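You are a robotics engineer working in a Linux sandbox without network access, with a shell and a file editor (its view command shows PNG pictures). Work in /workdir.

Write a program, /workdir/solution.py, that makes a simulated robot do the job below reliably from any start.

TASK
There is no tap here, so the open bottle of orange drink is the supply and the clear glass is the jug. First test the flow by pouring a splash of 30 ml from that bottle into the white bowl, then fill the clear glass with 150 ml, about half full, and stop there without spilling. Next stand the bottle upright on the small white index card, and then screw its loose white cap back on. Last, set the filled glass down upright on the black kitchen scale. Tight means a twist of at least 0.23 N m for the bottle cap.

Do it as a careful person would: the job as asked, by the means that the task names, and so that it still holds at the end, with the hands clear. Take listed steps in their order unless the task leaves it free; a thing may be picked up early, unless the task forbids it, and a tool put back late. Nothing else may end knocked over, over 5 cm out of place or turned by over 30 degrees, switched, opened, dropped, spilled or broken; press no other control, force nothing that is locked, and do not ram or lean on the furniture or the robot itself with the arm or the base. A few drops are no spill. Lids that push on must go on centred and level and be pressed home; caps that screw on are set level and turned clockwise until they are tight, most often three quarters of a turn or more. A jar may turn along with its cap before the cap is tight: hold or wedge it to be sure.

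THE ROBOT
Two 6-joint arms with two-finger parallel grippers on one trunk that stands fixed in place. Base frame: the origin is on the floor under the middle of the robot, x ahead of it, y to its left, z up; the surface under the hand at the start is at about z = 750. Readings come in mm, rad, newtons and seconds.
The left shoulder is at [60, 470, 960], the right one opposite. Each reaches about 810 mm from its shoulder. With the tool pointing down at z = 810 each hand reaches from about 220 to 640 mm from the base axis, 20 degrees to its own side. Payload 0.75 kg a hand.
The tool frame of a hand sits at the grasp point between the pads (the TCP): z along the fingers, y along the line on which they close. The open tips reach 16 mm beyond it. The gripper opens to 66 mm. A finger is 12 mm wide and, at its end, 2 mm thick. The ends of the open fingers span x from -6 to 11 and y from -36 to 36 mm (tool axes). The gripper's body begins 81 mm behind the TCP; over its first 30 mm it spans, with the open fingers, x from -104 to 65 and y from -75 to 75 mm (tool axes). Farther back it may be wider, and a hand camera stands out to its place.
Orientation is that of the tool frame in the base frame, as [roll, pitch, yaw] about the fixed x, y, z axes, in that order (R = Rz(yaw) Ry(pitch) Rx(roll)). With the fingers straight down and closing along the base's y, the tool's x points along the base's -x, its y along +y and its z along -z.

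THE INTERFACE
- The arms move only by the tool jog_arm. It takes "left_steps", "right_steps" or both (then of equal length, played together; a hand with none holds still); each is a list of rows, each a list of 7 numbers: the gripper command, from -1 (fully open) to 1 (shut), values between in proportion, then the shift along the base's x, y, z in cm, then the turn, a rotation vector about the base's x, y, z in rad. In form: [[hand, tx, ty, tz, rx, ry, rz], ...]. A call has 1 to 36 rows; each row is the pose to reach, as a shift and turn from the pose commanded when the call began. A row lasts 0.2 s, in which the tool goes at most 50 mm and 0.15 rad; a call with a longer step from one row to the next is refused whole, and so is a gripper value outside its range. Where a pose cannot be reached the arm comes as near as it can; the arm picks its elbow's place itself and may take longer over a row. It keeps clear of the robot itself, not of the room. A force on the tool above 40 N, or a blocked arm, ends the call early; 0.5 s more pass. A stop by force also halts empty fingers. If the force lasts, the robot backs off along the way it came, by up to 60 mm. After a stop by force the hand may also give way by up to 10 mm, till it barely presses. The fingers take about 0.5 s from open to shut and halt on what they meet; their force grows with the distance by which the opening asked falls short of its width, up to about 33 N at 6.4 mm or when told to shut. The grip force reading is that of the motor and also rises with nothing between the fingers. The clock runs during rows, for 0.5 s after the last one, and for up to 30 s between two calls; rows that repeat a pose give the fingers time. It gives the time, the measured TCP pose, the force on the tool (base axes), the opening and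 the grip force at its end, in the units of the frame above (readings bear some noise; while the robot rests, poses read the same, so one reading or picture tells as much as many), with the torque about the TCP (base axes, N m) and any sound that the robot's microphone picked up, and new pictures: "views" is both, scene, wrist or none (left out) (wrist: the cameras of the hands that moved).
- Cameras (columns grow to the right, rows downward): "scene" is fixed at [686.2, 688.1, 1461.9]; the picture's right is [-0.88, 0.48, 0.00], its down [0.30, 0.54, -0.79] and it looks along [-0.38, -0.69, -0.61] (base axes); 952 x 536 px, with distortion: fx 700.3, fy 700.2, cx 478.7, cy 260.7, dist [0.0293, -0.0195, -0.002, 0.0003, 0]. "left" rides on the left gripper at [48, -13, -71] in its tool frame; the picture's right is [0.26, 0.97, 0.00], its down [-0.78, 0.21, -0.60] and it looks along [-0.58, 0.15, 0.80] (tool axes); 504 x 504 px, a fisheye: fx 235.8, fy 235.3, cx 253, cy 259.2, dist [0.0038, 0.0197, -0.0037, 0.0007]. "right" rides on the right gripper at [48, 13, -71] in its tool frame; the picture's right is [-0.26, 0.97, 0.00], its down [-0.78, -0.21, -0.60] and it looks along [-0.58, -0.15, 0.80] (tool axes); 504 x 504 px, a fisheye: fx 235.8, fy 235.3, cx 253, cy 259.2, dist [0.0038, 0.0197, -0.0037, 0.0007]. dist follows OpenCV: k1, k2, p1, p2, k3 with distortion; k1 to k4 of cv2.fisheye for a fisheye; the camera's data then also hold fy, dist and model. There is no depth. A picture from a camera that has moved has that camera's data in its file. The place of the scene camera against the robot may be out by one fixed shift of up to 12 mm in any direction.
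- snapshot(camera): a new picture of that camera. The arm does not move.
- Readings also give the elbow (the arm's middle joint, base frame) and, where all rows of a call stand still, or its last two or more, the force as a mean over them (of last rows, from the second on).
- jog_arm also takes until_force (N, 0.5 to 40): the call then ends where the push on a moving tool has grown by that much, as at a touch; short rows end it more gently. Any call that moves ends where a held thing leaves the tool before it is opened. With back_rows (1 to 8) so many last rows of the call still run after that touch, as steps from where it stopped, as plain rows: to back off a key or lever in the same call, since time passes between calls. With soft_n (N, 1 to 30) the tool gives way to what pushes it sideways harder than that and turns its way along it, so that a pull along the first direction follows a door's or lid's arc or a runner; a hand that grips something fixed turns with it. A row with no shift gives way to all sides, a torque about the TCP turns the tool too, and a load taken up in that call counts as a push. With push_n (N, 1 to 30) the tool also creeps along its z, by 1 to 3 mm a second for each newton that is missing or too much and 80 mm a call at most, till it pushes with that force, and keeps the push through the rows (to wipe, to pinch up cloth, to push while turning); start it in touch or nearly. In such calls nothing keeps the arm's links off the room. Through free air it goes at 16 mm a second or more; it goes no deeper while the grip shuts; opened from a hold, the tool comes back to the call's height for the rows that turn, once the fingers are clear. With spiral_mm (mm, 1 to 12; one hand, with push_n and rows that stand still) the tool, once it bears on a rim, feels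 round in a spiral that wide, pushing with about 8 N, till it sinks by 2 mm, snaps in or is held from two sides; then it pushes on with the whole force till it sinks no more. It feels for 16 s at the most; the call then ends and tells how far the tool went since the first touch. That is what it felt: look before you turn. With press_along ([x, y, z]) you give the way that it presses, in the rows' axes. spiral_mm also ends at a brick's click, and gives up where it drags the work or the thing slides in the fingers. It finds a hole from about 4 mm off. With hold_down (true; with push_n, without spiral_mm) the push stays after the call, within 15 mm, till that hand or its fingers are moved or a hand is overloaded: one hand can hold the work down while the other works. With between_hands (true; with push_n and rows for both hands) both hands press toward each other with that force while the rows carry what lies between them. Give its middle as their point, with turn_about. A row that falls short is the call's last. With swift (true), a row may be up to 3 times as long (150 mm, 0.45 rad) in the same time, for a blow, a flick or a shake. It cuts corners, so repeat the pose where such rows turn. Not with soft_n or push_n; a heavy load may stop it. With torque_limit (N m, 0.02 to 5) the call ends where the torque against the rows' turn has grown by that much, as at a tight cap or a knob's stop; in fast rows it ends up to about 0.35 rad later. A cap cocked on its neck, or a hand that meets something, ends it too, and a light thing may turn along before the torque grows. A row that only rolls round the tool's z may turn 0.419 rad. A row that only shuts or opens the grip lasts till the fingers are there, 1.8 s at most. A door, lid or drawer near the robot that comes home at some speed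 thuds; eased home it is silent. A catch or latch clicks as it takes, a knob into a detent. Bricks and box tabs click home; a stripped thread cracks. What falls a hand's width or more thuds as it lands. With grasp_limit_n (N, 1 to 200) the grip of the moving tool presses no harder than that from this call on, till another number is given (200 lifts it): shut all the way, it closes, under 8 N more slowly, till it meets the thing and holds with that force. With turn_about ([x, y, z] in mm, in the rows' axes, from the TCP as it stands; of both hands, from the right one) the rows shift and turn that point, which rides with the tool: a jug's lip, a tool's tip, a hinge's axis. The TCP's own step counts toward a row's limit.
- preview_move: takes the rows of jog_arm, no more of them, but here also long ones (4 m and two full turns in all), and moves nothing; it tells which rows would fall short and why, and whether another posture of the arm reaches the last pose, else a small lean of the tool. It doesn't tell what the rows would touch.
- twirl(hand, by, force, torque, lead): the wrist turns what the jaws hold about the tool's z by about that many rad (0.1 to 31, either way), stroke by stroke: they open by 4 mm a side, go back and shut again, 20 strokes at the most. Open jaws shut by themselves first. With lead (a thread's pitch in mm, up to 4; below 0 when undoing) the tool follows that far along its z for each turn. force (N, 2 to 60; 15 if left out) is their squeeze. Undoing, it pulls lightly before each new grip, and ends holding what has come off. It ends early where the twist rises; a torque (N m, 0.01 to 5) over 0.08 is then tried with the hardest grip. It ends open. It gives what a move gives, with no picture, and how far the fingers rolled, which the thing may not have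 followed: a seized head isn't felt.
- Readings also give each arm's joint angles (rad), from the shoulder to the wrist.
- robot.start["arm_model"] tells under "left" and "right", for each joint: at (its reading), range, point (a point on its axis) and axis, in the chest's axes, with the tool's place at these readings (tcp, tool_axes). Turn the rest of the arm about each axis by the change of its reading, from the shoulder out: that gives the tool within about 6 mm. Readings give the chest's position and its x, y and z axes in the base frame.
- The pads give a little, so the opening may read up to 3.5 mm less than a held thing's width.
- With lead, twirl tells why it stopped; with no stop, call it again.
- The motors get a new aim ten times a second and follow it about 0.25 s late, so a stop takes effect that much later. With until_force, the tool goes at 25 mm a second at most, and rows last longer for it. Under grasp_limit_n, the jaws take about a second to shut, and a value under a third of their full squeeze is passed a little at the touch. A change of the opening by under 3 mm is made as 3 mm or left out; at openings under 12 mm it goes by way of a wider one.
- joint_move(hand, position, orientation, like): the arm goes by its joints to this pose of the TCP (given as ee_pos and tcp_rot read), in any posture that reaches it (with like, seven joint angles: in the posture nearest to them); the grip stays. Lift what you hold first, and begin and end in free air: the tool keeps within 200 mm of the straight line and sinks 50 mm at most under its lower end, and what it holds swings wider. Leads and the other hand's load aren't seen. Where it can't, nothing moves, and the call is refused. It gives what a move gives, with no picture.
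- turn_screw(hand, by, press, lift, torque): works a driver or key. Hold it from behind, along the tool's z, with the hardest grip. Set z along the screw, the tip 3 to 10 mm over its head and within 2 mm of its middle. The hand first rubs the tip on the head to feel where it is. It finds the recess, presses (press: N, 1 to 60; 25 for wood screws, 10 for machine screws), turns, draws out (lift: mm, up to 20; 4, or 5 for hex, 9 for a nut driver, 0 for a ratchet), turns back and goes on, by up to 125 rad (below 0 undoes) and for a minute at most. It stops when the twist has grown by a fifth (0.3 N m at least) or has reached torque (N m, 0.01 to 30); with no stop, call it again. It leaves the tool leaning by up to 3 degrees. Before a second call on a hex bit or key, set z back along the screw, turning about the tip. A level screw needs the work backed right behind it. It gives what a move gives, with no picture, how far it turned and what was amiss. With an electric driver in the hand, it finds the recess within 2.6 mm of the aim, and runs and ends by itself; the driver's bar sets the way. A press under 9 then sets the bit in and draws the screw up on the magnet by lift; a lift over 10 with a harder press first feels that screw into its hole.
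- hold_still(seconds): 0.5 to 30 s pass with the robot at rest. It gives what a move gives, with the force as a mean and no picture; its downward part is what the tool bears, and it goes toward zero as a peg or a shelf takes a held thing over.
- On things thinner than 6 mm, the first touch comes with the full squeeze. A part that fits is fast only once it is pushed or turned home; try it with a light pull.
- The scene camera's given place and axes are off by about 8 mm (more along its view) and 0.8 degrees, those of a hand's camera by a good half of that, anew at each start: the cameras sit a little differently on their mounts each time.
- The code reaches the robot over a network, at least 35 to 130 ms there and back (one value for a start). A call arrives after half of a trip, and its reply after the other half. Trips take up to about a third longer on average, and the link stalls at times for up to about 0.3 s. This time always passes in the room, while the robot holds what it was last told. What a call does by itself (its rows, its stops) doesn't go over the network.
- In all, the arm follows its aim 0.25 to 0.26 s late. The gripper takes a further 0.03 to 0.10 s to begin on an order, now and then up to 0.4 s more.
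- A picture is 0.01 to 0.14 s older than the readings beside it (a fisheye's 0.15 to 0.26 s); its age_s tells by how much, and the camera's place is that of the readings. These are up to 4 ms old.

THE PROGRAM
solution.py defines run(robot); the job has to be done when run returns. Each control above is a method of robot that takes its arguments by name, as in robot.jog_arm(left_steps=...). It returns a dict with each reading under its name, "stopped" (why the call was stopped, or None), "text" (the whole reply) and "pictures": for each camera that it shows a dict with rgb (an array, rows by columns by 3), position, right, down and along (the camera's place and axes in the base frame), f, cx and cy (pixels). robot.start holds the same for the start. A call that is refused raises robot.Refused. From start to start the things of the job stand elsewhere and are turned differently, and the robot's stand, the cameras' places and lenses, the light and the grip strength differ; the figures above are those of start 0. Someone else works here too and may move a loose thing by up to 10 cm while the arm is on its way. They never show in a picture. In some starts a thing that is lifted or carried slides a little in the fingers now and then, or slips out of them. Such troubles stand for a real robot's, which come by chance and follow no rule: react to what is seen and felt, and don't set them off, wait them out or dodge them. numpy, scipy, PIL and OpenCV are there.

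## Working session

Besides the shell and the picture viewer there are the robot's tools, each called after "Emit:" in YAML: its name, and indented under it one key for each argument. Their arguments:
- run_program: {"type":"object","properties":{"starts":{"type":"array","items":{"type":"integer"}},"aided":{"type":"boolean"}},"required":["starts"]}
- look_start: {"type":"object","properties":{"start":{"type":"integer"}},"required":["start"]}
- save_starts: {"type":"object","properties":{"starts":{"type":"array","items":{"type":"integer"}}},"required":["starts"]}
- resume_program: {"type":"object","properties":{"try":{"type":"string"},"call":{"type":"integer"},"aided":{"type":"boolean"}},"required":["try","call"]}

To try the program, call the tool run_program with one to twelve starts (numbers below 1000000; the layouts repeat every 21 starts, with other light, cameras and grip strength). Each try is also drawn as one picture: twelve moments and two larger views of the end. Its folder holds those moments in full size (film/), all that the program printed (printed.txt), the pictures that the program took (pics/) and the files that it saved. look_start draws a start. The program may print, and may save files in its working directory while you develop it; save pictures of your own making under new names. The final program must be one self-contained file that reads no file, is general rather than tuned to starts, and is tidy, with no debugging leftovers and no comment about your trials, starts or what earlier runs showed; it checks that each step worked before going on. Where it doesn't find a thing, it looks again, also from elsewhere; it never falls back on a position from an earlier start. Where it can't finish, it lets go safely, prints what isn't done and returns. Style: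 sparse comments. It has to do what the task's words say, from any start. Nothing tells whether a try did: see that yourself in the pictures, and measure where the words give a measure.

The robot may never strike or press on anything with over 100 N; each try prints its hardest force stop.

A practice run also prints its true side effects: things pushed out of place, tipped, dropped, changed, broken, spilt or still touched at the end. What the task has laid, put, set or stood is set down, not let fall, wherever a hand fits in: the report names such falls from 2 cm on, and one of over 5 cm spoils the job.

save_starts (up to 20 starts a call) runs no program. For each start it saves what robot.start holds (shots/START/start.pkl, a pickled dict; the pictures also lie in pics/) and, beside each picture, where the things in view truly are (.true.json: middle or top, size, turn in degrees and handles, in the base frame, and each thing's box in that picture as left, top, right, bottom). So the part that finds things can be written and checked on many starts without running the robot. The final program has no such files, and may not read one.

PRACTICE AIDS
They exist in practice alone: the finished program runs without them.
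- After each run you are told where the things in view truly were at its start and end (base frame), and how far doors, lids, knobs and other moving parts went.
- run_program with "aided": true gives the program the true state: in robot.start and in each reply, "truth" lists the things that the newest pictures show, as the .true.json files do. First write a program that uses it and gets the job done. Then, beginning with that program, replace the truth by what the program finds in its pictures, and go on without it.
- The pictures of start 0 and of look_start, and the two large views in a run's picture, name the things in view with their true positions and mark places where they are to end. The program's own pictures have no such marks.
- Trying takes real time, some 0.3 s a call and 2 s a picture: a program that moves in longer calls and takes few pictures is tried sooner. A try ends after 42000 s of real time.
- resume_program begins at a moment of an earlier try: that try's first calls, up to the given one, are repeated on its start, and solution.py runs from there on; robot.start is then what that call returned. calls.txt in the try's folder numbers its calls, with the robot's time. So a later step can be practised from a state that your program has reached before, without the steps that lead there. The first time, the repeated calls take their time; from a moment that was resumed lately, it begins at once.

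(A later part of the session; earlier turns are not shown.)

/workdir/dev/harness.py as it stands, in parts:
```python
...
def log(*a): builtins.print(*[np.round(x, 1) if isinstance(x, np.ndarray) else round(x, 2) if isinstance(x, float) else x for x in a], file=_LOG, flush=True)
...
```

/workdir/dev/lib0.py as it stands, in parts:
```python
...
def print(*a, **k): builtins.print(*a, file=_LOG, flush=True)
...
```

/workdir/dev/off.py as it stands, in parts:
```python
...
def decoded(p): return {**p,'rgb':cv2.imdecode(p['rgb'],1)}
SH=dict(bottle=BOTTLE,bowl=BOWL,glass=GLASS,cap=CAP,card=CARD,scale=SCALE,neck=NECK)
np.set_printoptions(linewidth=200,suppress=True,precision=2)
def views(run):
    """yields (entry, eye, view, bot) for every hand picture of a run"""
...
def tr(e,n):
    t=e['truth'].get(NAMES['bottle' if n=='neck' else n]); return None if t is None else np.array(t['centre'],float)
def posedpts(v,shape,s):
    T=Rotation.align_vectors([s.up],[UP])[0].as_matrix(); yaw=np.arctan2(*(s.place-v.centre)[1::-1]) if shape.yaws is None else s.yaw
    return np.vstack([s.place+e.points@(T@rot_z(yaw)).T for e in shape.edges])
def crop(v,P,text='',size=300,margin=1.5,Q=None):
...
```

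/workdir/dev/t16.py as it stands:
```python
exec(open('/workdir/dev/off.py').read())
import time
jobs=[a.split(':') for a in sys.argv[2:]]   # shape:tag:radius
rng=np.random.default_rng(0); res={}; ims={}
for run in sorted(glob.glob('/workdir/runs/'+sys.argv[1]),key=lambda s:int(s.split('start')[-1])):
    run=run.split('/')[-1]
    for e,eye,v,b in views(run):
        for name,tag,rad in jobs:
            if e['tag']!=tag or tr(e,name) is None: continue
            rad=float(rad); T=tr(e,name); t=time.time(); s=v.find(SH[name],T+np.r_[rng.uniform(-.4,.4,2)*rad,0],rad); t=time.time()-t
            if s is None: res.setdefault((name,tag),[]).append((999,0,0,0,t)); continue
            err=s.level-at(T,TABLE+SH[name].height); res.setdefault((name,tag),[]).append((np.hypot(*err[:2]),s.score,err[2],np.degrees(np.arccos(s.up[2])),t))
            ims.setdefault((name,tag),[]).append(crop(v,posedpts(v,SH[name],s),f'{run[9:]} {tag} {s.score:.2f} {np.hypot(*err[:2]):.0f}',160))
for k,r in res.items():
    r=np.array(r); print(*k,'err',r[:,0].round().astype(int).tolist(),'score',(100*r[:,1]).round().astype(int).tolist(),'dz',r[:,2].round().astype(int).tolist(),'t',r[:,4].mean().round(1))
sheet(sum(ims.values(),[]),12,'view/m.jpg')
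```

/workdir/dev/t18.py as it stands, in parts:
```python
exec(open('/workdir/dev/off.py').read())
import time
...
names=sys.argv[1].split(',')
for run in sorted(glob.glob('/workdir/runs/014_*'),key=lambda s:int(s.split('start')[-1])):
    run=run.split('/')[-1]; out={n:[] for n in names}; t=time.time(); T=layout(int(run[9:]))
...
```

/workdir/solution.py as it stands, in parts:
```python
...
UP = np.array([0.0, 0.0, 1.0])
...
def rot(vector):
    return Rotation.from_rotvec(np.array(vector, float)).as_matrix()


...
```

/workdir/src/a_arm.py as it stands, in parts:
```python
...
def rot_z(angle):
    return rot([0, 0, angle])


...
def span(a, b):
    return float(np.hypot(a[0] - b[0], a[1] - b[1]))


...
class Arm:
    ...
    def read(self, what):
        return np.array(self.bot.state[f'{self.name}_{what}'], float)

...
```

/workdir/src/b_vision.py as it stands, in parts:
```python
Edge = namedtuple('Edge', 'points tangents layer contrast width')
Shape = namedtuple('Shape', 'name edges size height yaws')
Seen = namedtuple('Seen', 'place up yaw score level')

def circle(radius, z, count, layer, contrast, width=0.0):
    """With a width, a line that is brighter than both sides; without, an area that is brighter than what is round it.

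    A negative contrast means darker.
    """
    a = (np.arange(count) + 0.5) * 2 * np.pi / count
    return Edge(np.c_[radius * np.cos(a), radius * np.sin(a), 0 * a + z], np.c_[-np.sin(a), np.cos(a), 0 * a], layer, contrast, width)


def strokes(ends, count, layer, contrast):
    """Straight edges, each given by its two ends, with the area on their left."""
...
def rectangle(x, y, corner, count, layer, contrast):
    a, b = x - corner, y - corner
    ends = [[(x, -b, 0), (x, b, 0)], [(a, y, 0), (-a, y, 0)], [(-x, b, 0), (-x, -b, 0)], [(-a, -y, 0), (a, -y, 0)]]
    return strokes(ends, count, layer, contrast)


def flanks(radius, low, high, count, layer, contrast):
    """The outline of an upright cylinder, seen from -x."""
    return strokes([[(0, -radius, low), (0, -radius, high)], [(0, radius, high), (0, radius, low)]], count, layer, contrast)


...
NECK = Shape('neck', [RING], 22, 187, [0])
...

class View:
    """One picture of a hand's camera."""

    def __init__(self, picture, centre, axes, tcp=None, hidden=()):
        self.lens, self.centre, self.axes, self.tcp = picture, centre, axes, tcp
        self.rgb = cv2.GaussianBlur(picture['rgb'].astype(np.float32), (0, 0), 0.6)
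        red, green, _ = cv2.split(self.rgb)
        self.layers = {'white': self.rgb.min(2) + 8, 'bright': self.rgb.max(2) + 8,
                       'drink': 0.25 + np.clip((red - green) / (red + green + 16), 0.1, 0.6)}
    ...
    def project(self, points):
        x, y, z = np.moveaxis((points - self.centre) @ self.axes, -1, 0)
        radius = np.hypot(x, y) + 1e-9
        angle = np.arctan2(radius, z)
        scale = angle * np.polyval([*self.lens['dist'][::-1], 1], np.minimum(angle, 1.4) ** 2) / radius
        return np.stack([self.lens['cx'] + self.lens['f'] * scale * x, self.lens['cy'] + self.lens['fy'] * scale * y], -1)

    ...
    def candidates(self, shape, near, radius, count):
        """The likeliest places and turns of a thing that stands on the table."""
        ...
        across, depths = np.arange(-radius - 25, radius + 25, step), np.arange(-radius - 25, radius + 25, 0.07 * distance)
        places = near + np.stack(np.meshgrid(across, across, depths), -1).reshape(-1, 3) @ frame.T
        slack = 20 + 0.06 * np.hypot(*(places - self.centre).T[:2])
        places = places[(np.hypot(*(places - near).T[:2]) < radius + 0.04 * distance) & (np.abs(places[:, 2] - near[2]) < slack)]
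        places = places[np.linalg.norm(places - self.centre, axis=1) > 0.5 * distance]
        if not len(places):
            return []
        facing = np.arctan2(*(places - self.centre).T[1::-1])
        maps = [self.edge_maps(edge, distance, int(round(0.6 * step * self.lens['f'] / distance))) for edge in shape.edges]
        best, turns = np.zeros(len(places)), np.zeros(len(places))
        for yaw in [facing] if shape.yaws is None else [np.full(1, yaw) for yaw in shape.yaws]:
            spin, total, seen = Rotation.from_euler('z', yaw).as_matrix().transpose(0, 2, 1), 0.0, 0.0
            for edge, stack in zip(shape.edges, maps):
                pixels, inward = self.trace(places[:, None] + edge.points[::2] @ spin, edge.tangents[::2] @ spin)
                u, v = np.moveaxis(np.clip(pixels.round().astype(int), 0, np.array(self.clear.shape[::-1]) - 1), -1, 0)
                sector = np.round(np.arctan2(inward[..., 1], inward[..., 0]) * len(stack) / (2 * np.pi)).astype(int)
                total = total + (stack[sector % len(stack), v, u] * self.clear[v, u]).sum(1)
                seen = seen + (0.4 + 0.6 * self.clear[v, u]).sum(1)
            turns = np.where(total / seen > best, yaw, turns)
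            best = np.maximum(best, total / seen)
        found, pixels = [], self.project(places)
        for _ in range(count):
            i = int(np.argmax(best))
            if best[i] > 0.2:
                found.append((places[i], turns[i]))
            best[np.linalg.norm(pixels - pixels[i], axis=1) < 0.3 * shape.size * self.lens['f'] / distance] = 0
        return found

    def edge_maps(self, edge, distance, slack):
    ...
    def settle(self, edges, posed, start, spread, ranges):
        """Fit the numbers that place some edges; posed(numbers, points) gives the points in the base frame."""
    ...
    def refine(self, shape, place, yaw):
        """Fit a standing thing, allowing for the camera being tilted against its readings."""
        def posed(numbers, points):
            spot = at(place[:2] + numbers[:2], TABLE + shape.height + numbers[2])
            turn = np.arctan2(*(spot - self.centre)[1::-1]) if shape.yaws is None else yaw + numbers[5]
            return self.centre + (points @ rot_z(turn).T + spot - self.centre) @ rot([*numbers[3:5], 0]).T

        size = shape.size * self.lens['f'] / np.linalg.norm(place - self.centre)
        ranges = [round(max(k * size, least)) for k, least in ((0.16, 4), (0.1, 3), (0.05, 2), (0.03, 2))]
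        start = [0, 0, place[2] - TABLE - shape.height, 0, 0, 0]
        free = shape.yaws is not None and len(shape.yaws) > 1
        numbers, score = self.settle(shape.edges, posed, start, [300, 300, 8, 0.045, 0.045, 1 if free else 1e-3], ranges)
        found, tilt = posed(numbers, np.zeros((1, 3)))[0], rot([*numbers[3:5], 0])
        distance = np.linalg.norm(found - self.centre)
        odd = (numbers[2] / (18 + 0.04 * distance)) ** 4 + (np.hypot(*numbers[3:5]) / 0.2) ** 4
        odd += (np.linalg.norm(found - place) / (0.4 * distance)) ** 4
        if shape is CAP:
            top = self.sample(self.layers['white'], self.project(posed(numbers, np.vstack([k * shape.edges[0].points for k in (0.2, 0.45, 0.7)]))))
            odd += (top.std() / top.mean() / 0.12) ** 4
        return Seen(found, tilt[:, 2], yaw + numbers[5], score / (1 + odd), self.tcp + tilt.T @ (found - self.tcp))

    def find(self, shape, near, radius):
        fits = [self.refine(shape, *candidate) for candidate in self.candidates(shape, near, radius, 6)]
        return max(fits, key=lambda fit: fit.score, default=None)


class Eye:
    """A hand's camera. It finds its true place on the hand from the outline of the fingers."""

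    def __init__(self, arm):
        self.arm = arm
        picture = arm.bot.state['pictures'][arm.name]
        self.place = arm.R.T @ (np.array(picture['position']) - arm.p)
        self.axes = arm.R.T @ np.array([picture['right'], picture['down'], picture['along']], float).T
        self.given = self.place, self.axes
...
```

```bash
cd /workdir/runs/010_start2/pics && python3 - <<'E'
import cv2,numpy as np
ims=[]
for f in ['060','064','067','070','073','077','080','084']:
    im=cv2.imread(f+'_left.png'); c=im[70:290,0:150]
    g=cv2.GaussianBlur(c.astype(np.float32),(0,0),1)+1
    a=np.log(g[...,2]/g[...,0]); b=np.log(g[...,2]/g[...,1])
    ims.append(np.vstack([cv2.resize(c,None,fx=1.5,fy=1.5,interpolation=cv2.INTER_CUBIC),cv2.resize(cv2.applyColorMap(np.clip(a*100+30,0,255).astype(np.uint8),cv2.COLORMAP_JET),None,fx=1.5,fy=1.5),cv2.resize(cv2.applyColorMap(np.clip(b*300+30,0,255).astype(np.uint8),cv2.COLORMAP_JET),None,fx=1.5,fy=1.5)]))
    print(f,[im[200,x].tolist() for x in (14,25,40,60,80,100)])
cv2.imwrite('/workdir/view/m.jpg',np.hstack(ims))
E
```

```text
060 [[212, 210, 202], [209, 205, 197], [179, 189, 194], [223, 223, 215], [223, 226, 218], [221, 218, 213]]
064 [[105, 154, 181], [142, 171, 179], [232, 232, 224], [228, 227, 220], [236, 233, 228], [76, 94, 100]]
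067 [[82, 130, 161], [146, 175, 182], [220, 217, 210], [226, 222, 217], [223, 221, 216], [217, 217, 208]]
070 [[67, 121, 156], [96, 142, 168], [205, 210, 204], [211, 213, 204], [218, 218, 211], [118, 149, 159]]
073 [[54, 119, 167], [93, 150, 183], [142, 178, 183], [237, 236, 228], [235, 236, 230], [227, 229, 221]]
077 [[52, 98, 139], [63, 112, 140], [115, 144, 153], [203, 203, 195], [199, 200, 196], [178, 183, 178]]
080 [[55, 129, 187], [80, 143, 186], [131, 165, 175], [231, 229, 224], [231, 229, 224], [225, 227, 219]]
084 [[23, 96, 167], [62, 104, 161], [61, 105, 157], [112, 152, 176], [222, 223, 212], [222, 222, 214]]
```

View /workdir/view/m.jpg

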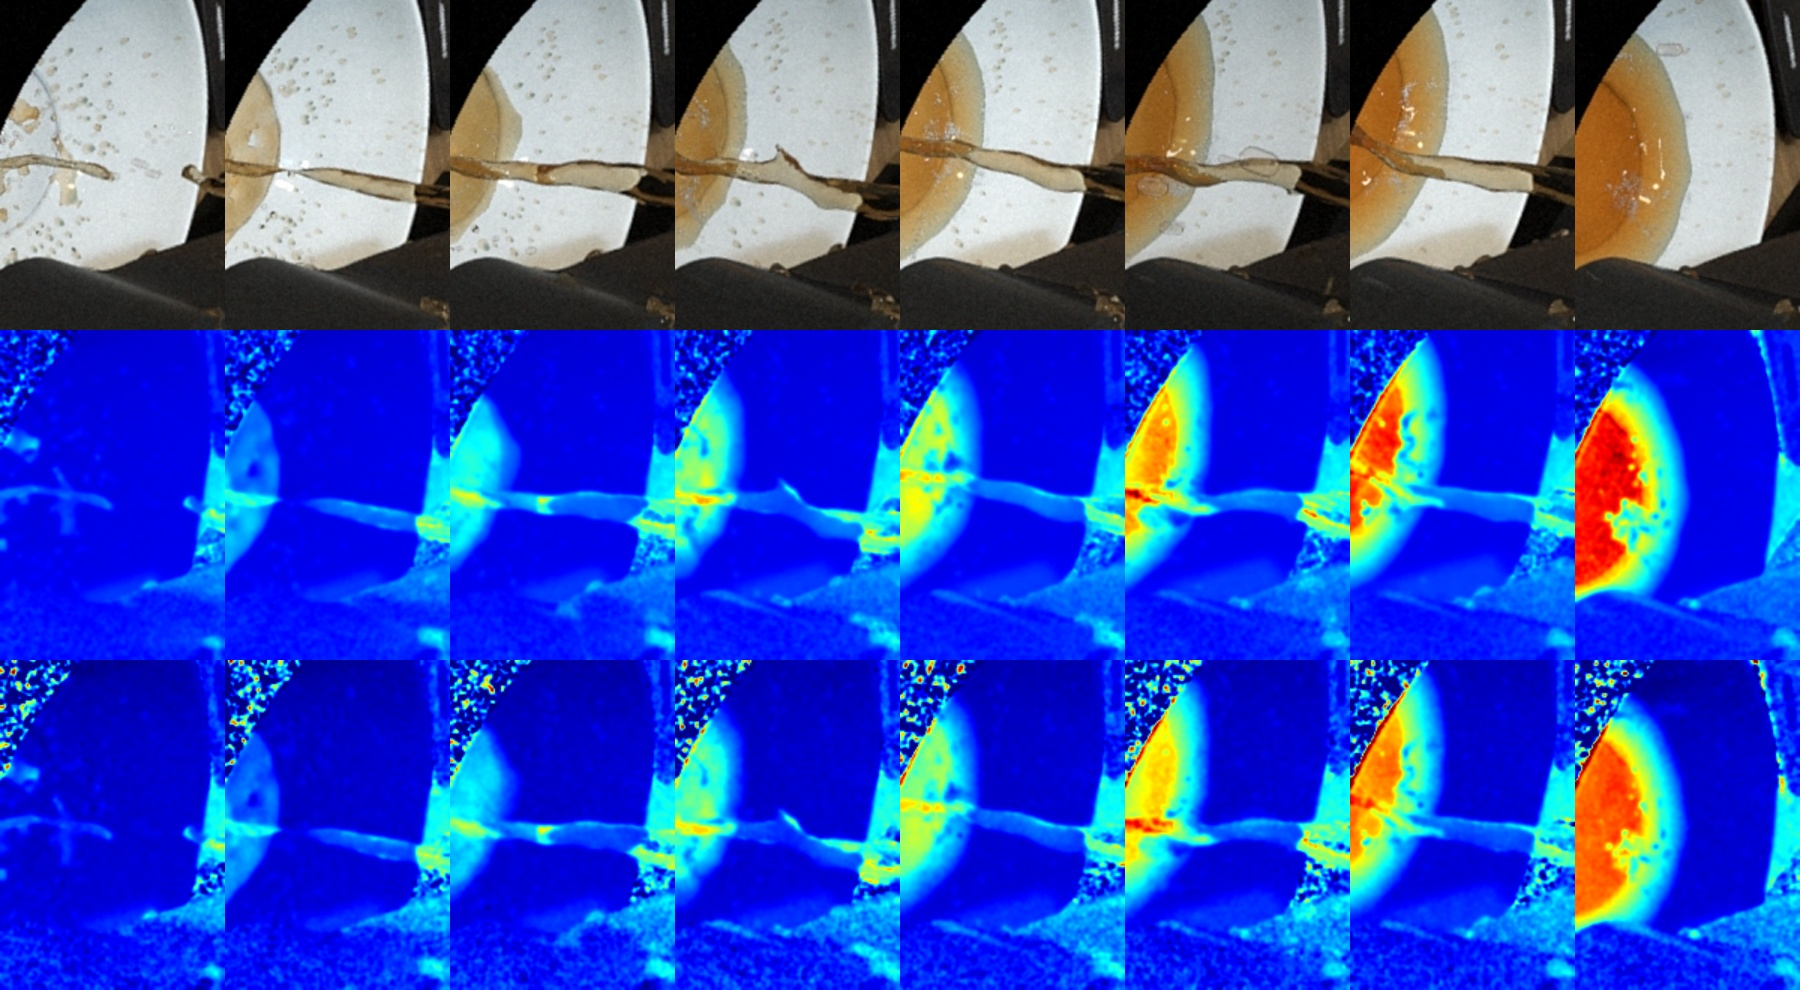

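```bash
cd /workdir && python3 - <<'E'
s=open('src/b_vision.py').read()
a=s.index("def flanks("); b=s.index("class View:")
s=s[:a]+'''def flanks(radius, low, high, away, count, layer, contrast):
    """The two sides of an upright cylinder, seen from so far along -x."""
    x = -radius * min(radius / away, 0.9)
    y = np.sqrt(radius ** 2 - x ** 2)
    return strokes([[(x, -y, low), (x, -y, high)], [(x, y, high), (x, y, low)]], count, layer, contrast)


def bottle_outline(away):
    """The pale ring on the neck, the drink near the foot and the orange band of the label."""
    return [circle(19.5, 0, 40, 'white', 0.08, 4.0), flanks(35, -175, -150, away, 6, 'drink', 0.12),
            flanks(35, -106, -94, away, 4, 'drink', 0.12)]


def cap_outline(away):
    edge = circle(20.3, 0, 36, 'white', 0.18)
    edge.points[edge.points[:, 0] < -20.3 ** 2 / away, 2] = -14
    return [edge]


BOTTLE = Shape('bottle', bottle_outline, 30, 187, None)
CAP = Shape('cap', cap_outline, 20, 15, None)
BOWL = Shape('bowl', lambda away: [circle(74.5, 0, 48, 'white', 0.2)], 75, 68, [0])
GLASS = Shape('glass', lambda away: [circle(38.2, 0, 56, 'bright', -0.08, 2.0)], 30, 92, [0])
CARD = Shape('card', lambda away: [rectangle(63.5, 38, 4, 10, 'white', 0.2)], 55, 2, np.arange(20) * np.pi / 20)
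SCALE = Shape('scale', lambda away: [rectangle(85, 110, 22, 12, 'bright', -0.2)], 100, 18, np.arange(20) * np.pi / 20)


'''+s[b:]
s=s.replace("Shape = namedtuple('Shape', 'name edges size height yaws')","Shape = namedtuple('Shape', 'name outline size height yaws')")
s=s.replace("""        maps = [self.edge_maps(edge, distance, int(round(0.6 * step * self.lens['f'] / distance))) for edge in shape.edges]""",
"""        edges = shape.outline(span(near, self.centre))
        maps = [self.edge_maps(edge, distance, int(round(0.6 * step * self.lens['f'] / distance))) for edge in edges]""")
s=s.replace("for edge, stack in zip(shape.edges, maps):","for edge, stack in zip(edges, maps):")
s=s.replace("""        numbers, score = self.settle(shape.edges, posed, start,""","""        edges = shape.outline(span(place, self.centre))
        numbers, score = self.settle(edges, posed, start,""")
s=s.replace("np.vstack([k * shape.edges[0].points for k in (0.2, 0.45, 0.7)])","np.vstack([k * edges[0].points * [1, 1, 0] for k in (0.2, 0.45, 0.7)])")
s=s.replace('''class Eye:''','''    def held(self, shape, place, up, lean):
        """Fit a thing in the hand that is about at this place and leans from up by about lean."""
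        ahead = place - self.centre - up * ((place - self.centre) @ up)
        away = np.linalg.norm(ahead)
        frame = np.stack([ahead / away, np.cross(up, ahead / away), up], 1)

        def posed(numbers, points):
            return place + numbers[:3] + points @ (frame @ rot([*numbers[3:], 0])).T

        fits = [self.settle(shape.outline(away), posed, [*shift, 0, 0], [8, 8, 8, lean, lean], [9, 6, 4, 3, 2])
                for shift in np.vstack([np.zeros(3), 5 * frame.T, -5 * frame.T])]
        numbers, score = max(fits, key=lambda fit: fit[1])
        return Seen(place + numbers[:3], frame @ rot([*numbers[3:], 0])[:, 2], 0.0, score, place + numbers[:3])


class Eye:''').replace("default=None)\n\n\n    def held","default=None)\n\n    def held")
open('src/b_vision.py','w').write(s)
s=open('dev/off.py').read()
s=s.replace(",neck=NECK","").replace("for e in shape.edges])","for e in shape.outline(span(s.place,v.centre))])")
open('dev/off.py','w').write(s)
E
python3 dev/t16.py '014_*' cap:cap1:100 cap:cap2:30 bottle:LT1:110 bottle:LT2:30 bottle:LT3:20 bottle:RT1:110 bottle:RT2:30 glass:pinch1:100 scale:scale1:100 card:card1:100
```

```text
cap cap1 err [4, 6, 16, 9, 5, 2, 7, 8, 22, 7, 8, 9] score [100, 100, 95, 69, 100, 100, 97, 78, 99, 100, 100, 100] dz [3, -2, -8, -3, 0, 3, -8, -4, -8, 1, 2, 1] t 0.3
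cap cap2 err [4, 2, 3, 5, 3, 1, 9, 4, 12, 4, 3, 7] score [82, 87, 83, 82, 75, 54, 82, 75, 79, 51, 84, 82] dz [1, -1, -1, -3, 0, 0, 1, -6, -4, 1, 2, 0] t 0.1
card card1 err [5, 4, 4, 5, 8, 6, 5, 4, 11, 4, 3, 4] score [100, 99, 99, 81, 87, 89, 100, 93, 97, 97, 91, 87] dz [2, 1, 1, -2, 2, 2, 2, -2, -4, 0, 3, 2] t 0.3
bottle RT1 err [4, 3, 20, 61, 5, 19, 27, 27, 15, 14, 23, 21] score [86, 83, 81, 62, 74, 75, 85, 81, 75, 78, 80, 83] dz [1, 1, 3, -9, -6, 8, -7, 15, 13, 1, -1, -10] t 0.4
bottle RT2 err [7, 4, 17, 8, 8, 16, 26, 26, 18, 16, 24, 18] score [76, 81, 75, 71, 74, 70, 75, 70, 63, 74, 74, 87] dz [-4, -2, 2, 8, -9, 8, -9, 15, 9, 1, -4, 0] t 0.3
bottle LT1 err [10, 9, 12, 15, 29, 18, 14, 2, 4, 25, 12, 13] score [79, 77, 89, 79, 82, 79, 80, 87, 85, 79, 80, 87] dz [-2, 1, 2, -7, 4, 4, -1, 2, 0, -9, 10, -3] t 0.4
bottle LT2 err [12, 8, 10, 15, 26, 17, 12, 2, 5, 25, 12, 12] score [80, 79, 85, 73, 76, 83, 84, 89, 78, 81, 79, 79] dz [0, -2, 5, -4, 8, 7, 1, 3, 0, -6, 13, 0] t 0.3
bottle LT3 err [10, 7, 10, 13, 13, 16, 11, 2, 6, 22, 9, 11] score [80, 76, 78, 78, 48, 62, 82, 72, 80, 79, 73, 82] dz [1, 0, 5, -3, -3, 3, 0, 2, -1, -7, 13, -1] t 0.4
glass pinch1 err [10, 6, 12, 10, 9, 9, 3, 7, 7, 9, 9, 7] score [98, 89, 95, 89, 98, 98, 99, 98, 96, 88, 100, 98] dz [-4, -2, -3, -2, -5, -5, -3, -4, -5, -2, -7, -3] t 0.3
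scale scale1 err [47, 20, 13, 17, 5, 1, 3, 38, 3, 16, 7, 16] score [32, 97, 92, 81, 83, 82, 79, 63, 94, 89, 83, 99] dz [19, -3, -2, 1, -6, -7, -8, -4, -6, -6, -7, -2] t 0.2
```

View /workdir/view/m.jpg

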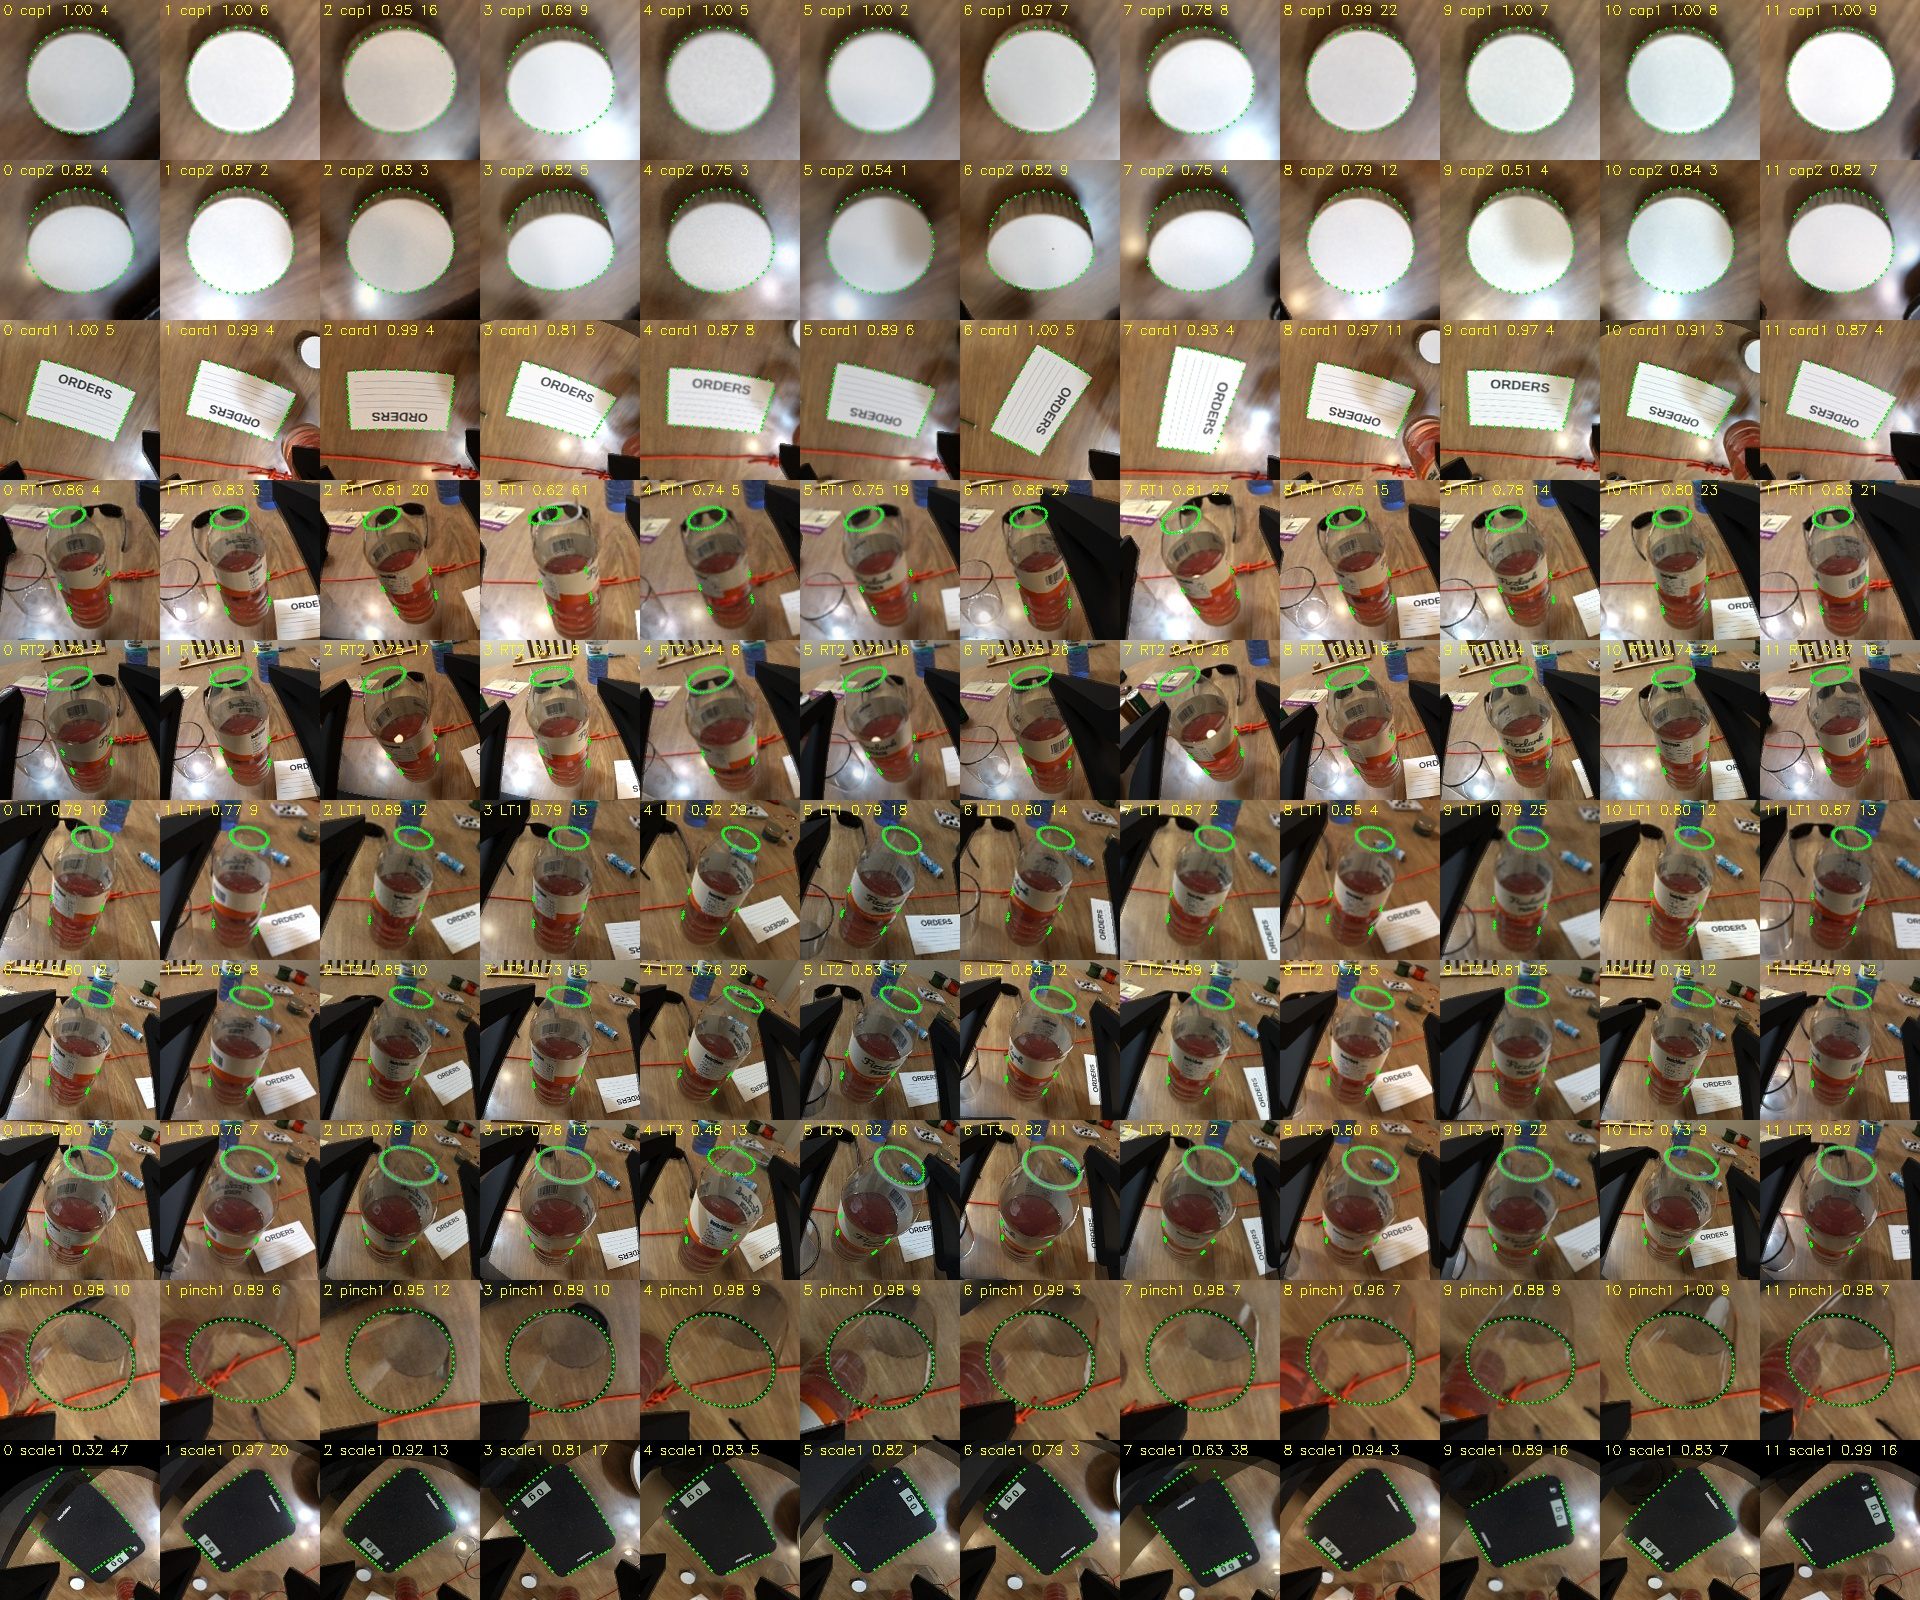

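```bash
cd /workdir && python3 - <<'E'
s=open('src/b_vision.py').read()
a=s.index("def cap_outline"); b=s.index("BOTTLE = Shape")
s=s[:a]+s[b:]
s=s.replace("CAP = Shape('cap', cap_outline, 20, 15, None)","CAP = Shape('cap', lambda away: [circle(20.0, 0, 36, 'white', 0.18)], 20, 15, [0])")
s=s.replace("circle(38.2,","circle(37.5,").replace("k * edges[0].points * [1, 1, 0] for","k * edges[0].points for").replace("top.mean() / 0.12)","top.mean() / 0.2)")
s=s.replace("""        fits = [self.refine(shape, *candidate) for candidate in self.candidates(shape, near, radius, 6)]
        return max(fits, key=lambda fit: fit.score, default=None)
""","""        fits = [self.refine(shape, *candidate) for candidate in self.candidates(shape, near, radius, 6)]
        if not fits:
            return None
        best = max(fits, key=lambda fit: fit.score)
        for shift in np.vstack([np.eye(3), -np.eye(3)]) * 0.25 * shape.size:
            fit = self.refine(shape, best.place + shift, best.yaw)
            if fit.score > best.score + 0.02 and span(fit.place, near) < radius + 40:
                best = fit
        return best
""")
s=s.replace("< 0.3 * shape.size * self.lens","< 0.22 * shape.size * self.lens")
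open('src/b_vision.py','w').write(s)
E
python3 dev/t16.py '014_*' cap:cap1:100 cap:cap2:30 bottle:LT1:110 bottle:LT2:30 bottle:LT3:20 bottle:RT1:110 bottle:RT2:30 glass:pinch1:100 scale:scale1:100 scale:L3:100
```

```text
cap cap1 err [4, 5, 3, 9, 6, 5, 8, 7, 17, 6, 8, 7] score [100, 100, 97, 78, 100, 99, 100, 87, 100, 100, 100, 100] dz [7, 5, 4, -1, 6, 8, 4, -1, 0, 5, 6, 6] t 0.3
cap cap2 err [4, 3, 3, 5, 4, 2, 9, 5, 12, 4, 4, 6] score [93, 87, 85, 93, 83, 81, 94, 93, 81, 83, 84, 90] dz [2, 1, 0, -2, 1, 1, 2, -5, -2, 2, 4, 1] t 0.2
bottle RT1 err [5, 3, 20, 9, 4, 85, 27, 27, 15, 19, 24, 18] score [88, 83, 81, 74, 74, 61, 84, 81, 75, 77, 81, 84] dz [0, 1, 3, 5, -5, -12, -7, 15, 12, 2, 0, -3] t 0.5
bottle RT2 err [7, 5, 17, 8, 8, 19, 27, 29, 14, 16, 24, 18] score [74, 83, 80, 71, 75, 71, 76, 63, 70, 76, 77, 87] dz [-4, -3, 2, 8, -8, -3, -8, 9, 13, 2, -3, 0] t 0.4
scale L3 err [17, 12, 3, 16, 12, 4, 9, 9, 7, 23, 3, 5] score [75, 95, 99, 81, 89, 79, 76, 76, 94, 92, 89, 98] dz [0, -4, -6, 2, -4, -6, -3, -4, -4, 2, -8, -5] t 0.2
bottle LT1 err [10, 9, 12, 15, 29, 18, 17, 2, 4, 25, 12, 13] score [79, 77, 89, 79, 82, 79, 81, 87, 85, 79, 80, 87] dz [-2, 1, 2, -7, 4, 4, 4, 2, 0, -9, 10, -3] t 0.5
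bottle LT2 err [12, 8, 10, 15, 26, 17, 12, 2, 5, 25, 12, 12] score [80, 79, 85, 81, 76, 83, 84, 89, 79, 81, 79, 86] dz [0, -2, 5, -4, 8, 7, 1, 3, 0, -6, 13, 1] t 0.4
bottle LT3 err [10, 8, 10, 13, 13, 15, 11, 2, 6, 22, 11, 11] score [83, 84, 78, 80, 48, 76, 83, 76, 80, 79, 75, 83] dz [1, -1, 5, -3, -3, 6, -1, 1, -1, -7, 11, -1] t 0.4
glass pinch1 err [11, 9, 13, 11, 10, 11, 5, 9, 9, 11, 10, 9] score [98, 89, 95, 89, 99, 99, 99, 98, 96, 88, 100, 98] dz [0, 0, 0, 1, -3, -2, 0, -1, -2, 0, -4, 0] t 0.3
scale scale1 err [2, 20, 14, 18, 5, 1, 3, 4, 3, 16, 7, 15] score [80, 97, 98, 82, 83, 82, 79, 76, 94, 89, 83, 99] dz [-4, -3, -2, 1, -6, -7, -8, -8, -6, -6, -7, -2] t 0.3
```

```bash
cd /workdir && cat > dev/t19.py <<'E'
exec(open('/workdir/dev/off.py').read())
ims=[]
for run in sorted(glob.glob('/workdir/runs/014_*'),key=lambda s:int(s.split('start')[-1]))[:8]:
    run=run.split('/')[-1]
    for e,eye,v,b in views(run):
        if e['tag'] in ('LT1','RT2','R2'):
            s=v.find(BOTTLE,tr(e,'bottle'),40); T=Rotation.align_vectors([s.up],[UP])[0].as_matrix(); yaw=np.arctan2(*(s.place-v.centre)[1::-1])
            a=np.linspace(-1.1,1.1,70)+np.pi; z=np.arange(0,-190,-.5)
            P=np.stack([35*np.cos(a)[None]+0*z[:,None],35*np.sin(a)[None]+0*z[:,None],z[:,None]+0*a],-1)
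            uv=v.project(s.place+P@(T@rot_z(yaw)).T).astype(np.float32)
            im=cv2.remap(v.lens['rgb'],uv[...,0],uv[...,1],cv2.INTER_LINEAR)[:,:,::-1].copy()
            for k in range(0,190,10): im[2*k,:6 if k%50 else 14]=(0,255,0)
            ims.append(im)
cv2.imwrite('view/m.jpg',cv2.resize(np.hstack(ims),None,fx=1.1,fy=2))
E
python3 dev/t19.py
```

```text
(no output)
```

View /workdir/view/m.jpg

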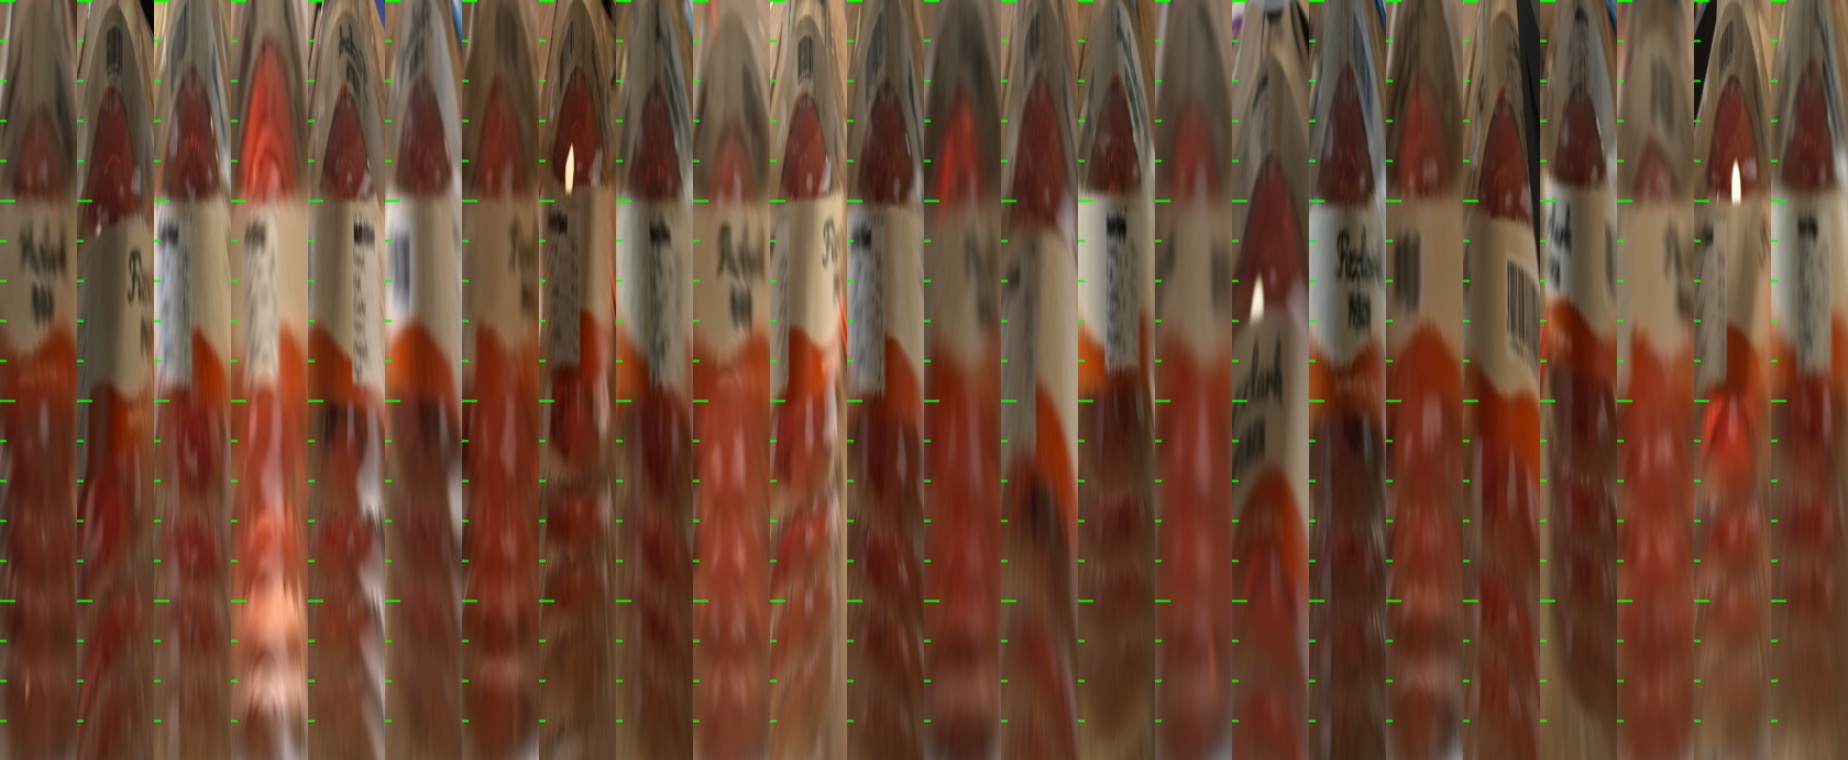

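```bash
cd /workdir && python3 - <<'E'
s=open('src/b_vision.py').read()
s=s.replace('''def circle(radius, z, count, layer, contrast, width=0.0):''','''def circle(radius, z, count, layer, contrast, width=0.0, arc=np.pi):''')
s=s.replace('''    A negative contrast means darker.
    """
    a = (np.arange(count) + 0.5) * 2 * np.pi / count''','''    A negative contrast means darker. The arc reaches so far to either side of -x.
    """
    a = np.pi + arc * ((2 * np.arange(count) + 1) / count - 1)''')
s=s.replace('''    """The pale ring on the neck, the drink near the foot and the orange band of the label."""
    return [circle(19.5, 0, 40, 'white', 0.08, 4.0), flanks(35, -175, -150, away, 6, 'drink', 0.12),
            flanks(35, -106, -94, away, 4, 'drink', 0.12)]''','''    """The pale ring on the neck, the label's upper edge, its orange band and the drink near the foot."""
    return [circle(19.5, 0, 40, 'white', 0.08, 4.0), circle(35, LABEL, 12, 'white', -0.15, arc=0.7),
            flanks(35, -101, -89, away, 4, 'drink', 0.12), flanks(35, -175, -150, away, 6, 'drink', 0.12)]''')
s=s.replace("def bottle_outline","LABEL = -52\n\n\ndef bottle_outline")
open('src/b_vision.py','w').write(s)
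E
cat > dev/t20.py <<'E'
exec(open('/workdir/dev/off.py').read())
res={}
for run in sorted(glob.glob('/workdir/runs/014_*'),key=lambda s:int(s.split('start')[-1])):
    run=run.split('/')[-1]
    for e,eye,v,b in views(run):
        if e['tag'] in ('LT1','LT2','R2','L2'):
            c=v.find(CARD,tr(e,'card'),50)
            if c is None or c.score<.85: continue
            for LABEL in (-48,-51,-54):
                s=v.find(BOTTLE,tr(e,'bottle'),40); f=s.place-v.centre; f[2]=0; f/=np.linalg.norm(f); d=s.up-c.up
                res.setdefault((e['tag'],LABEL),[]).append([np.degrees(d@f),np.degrees(d@np.cross(UP,f)),s.score,(s.place-c.place)@c.up-185])
for k,r in sorted(res.items()): r=np.array(r); print(k,len(r),np.median(r,0),r.std(0))
E
python3 dev/t20.py
```

```text
('L2', -54) 6 [  0.43  -0.92   0.74 -17.07] [1.23 1.41 0.04 4.97]
('L2', -51) 6 [  0.28  -1.85   0.8  -11.41] [1.03 1.9  0.03 4.34]
('L2', -48) 6 [ 0.63 -1.98  0.82 -6.48] [0.79 1.74 0.04 4.1 ]
('LT1', -54) 10 [-1.72 -0.93  0.75 -8.66] [0.56 1.77 0.04 4.45]
('LT1', -51) 10 [-0.77 -0.95  0.79 -5.92] [0.56 1.04 0.03 4.28]
('LT1', -48) 10 [ 0.35 -1.36  0.81 -3.44] [0.54 0.83 0.03 4.17]
('LT2', -54) 5 [-0.83  0.    0.8  -6.98] [0.52 0.55 0.02 2.08]
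('LT2', -51) 5 [ 0.17  0.23  0.8  -5.37] [0.54 0.47 0.01 1.87]
('LT2', -48) 5 [ 1.19 -0.04  0.79 -3.96] [0.5  0.55 0.02 1.75]
('R2', -54) 7 [ -1.07  -0.72   0.81 -11.42] [0.74 0.75 0.03 1.99]
('R2', -51) 7 [-0.82 -0.86  0.87 -8.21] [0.76 0.76 0.03 2.3 ]
('R2', -48) 7 [-0.61 -0.88  0.89 -4.84] [0.84 0.87 0.03 2.55]
```

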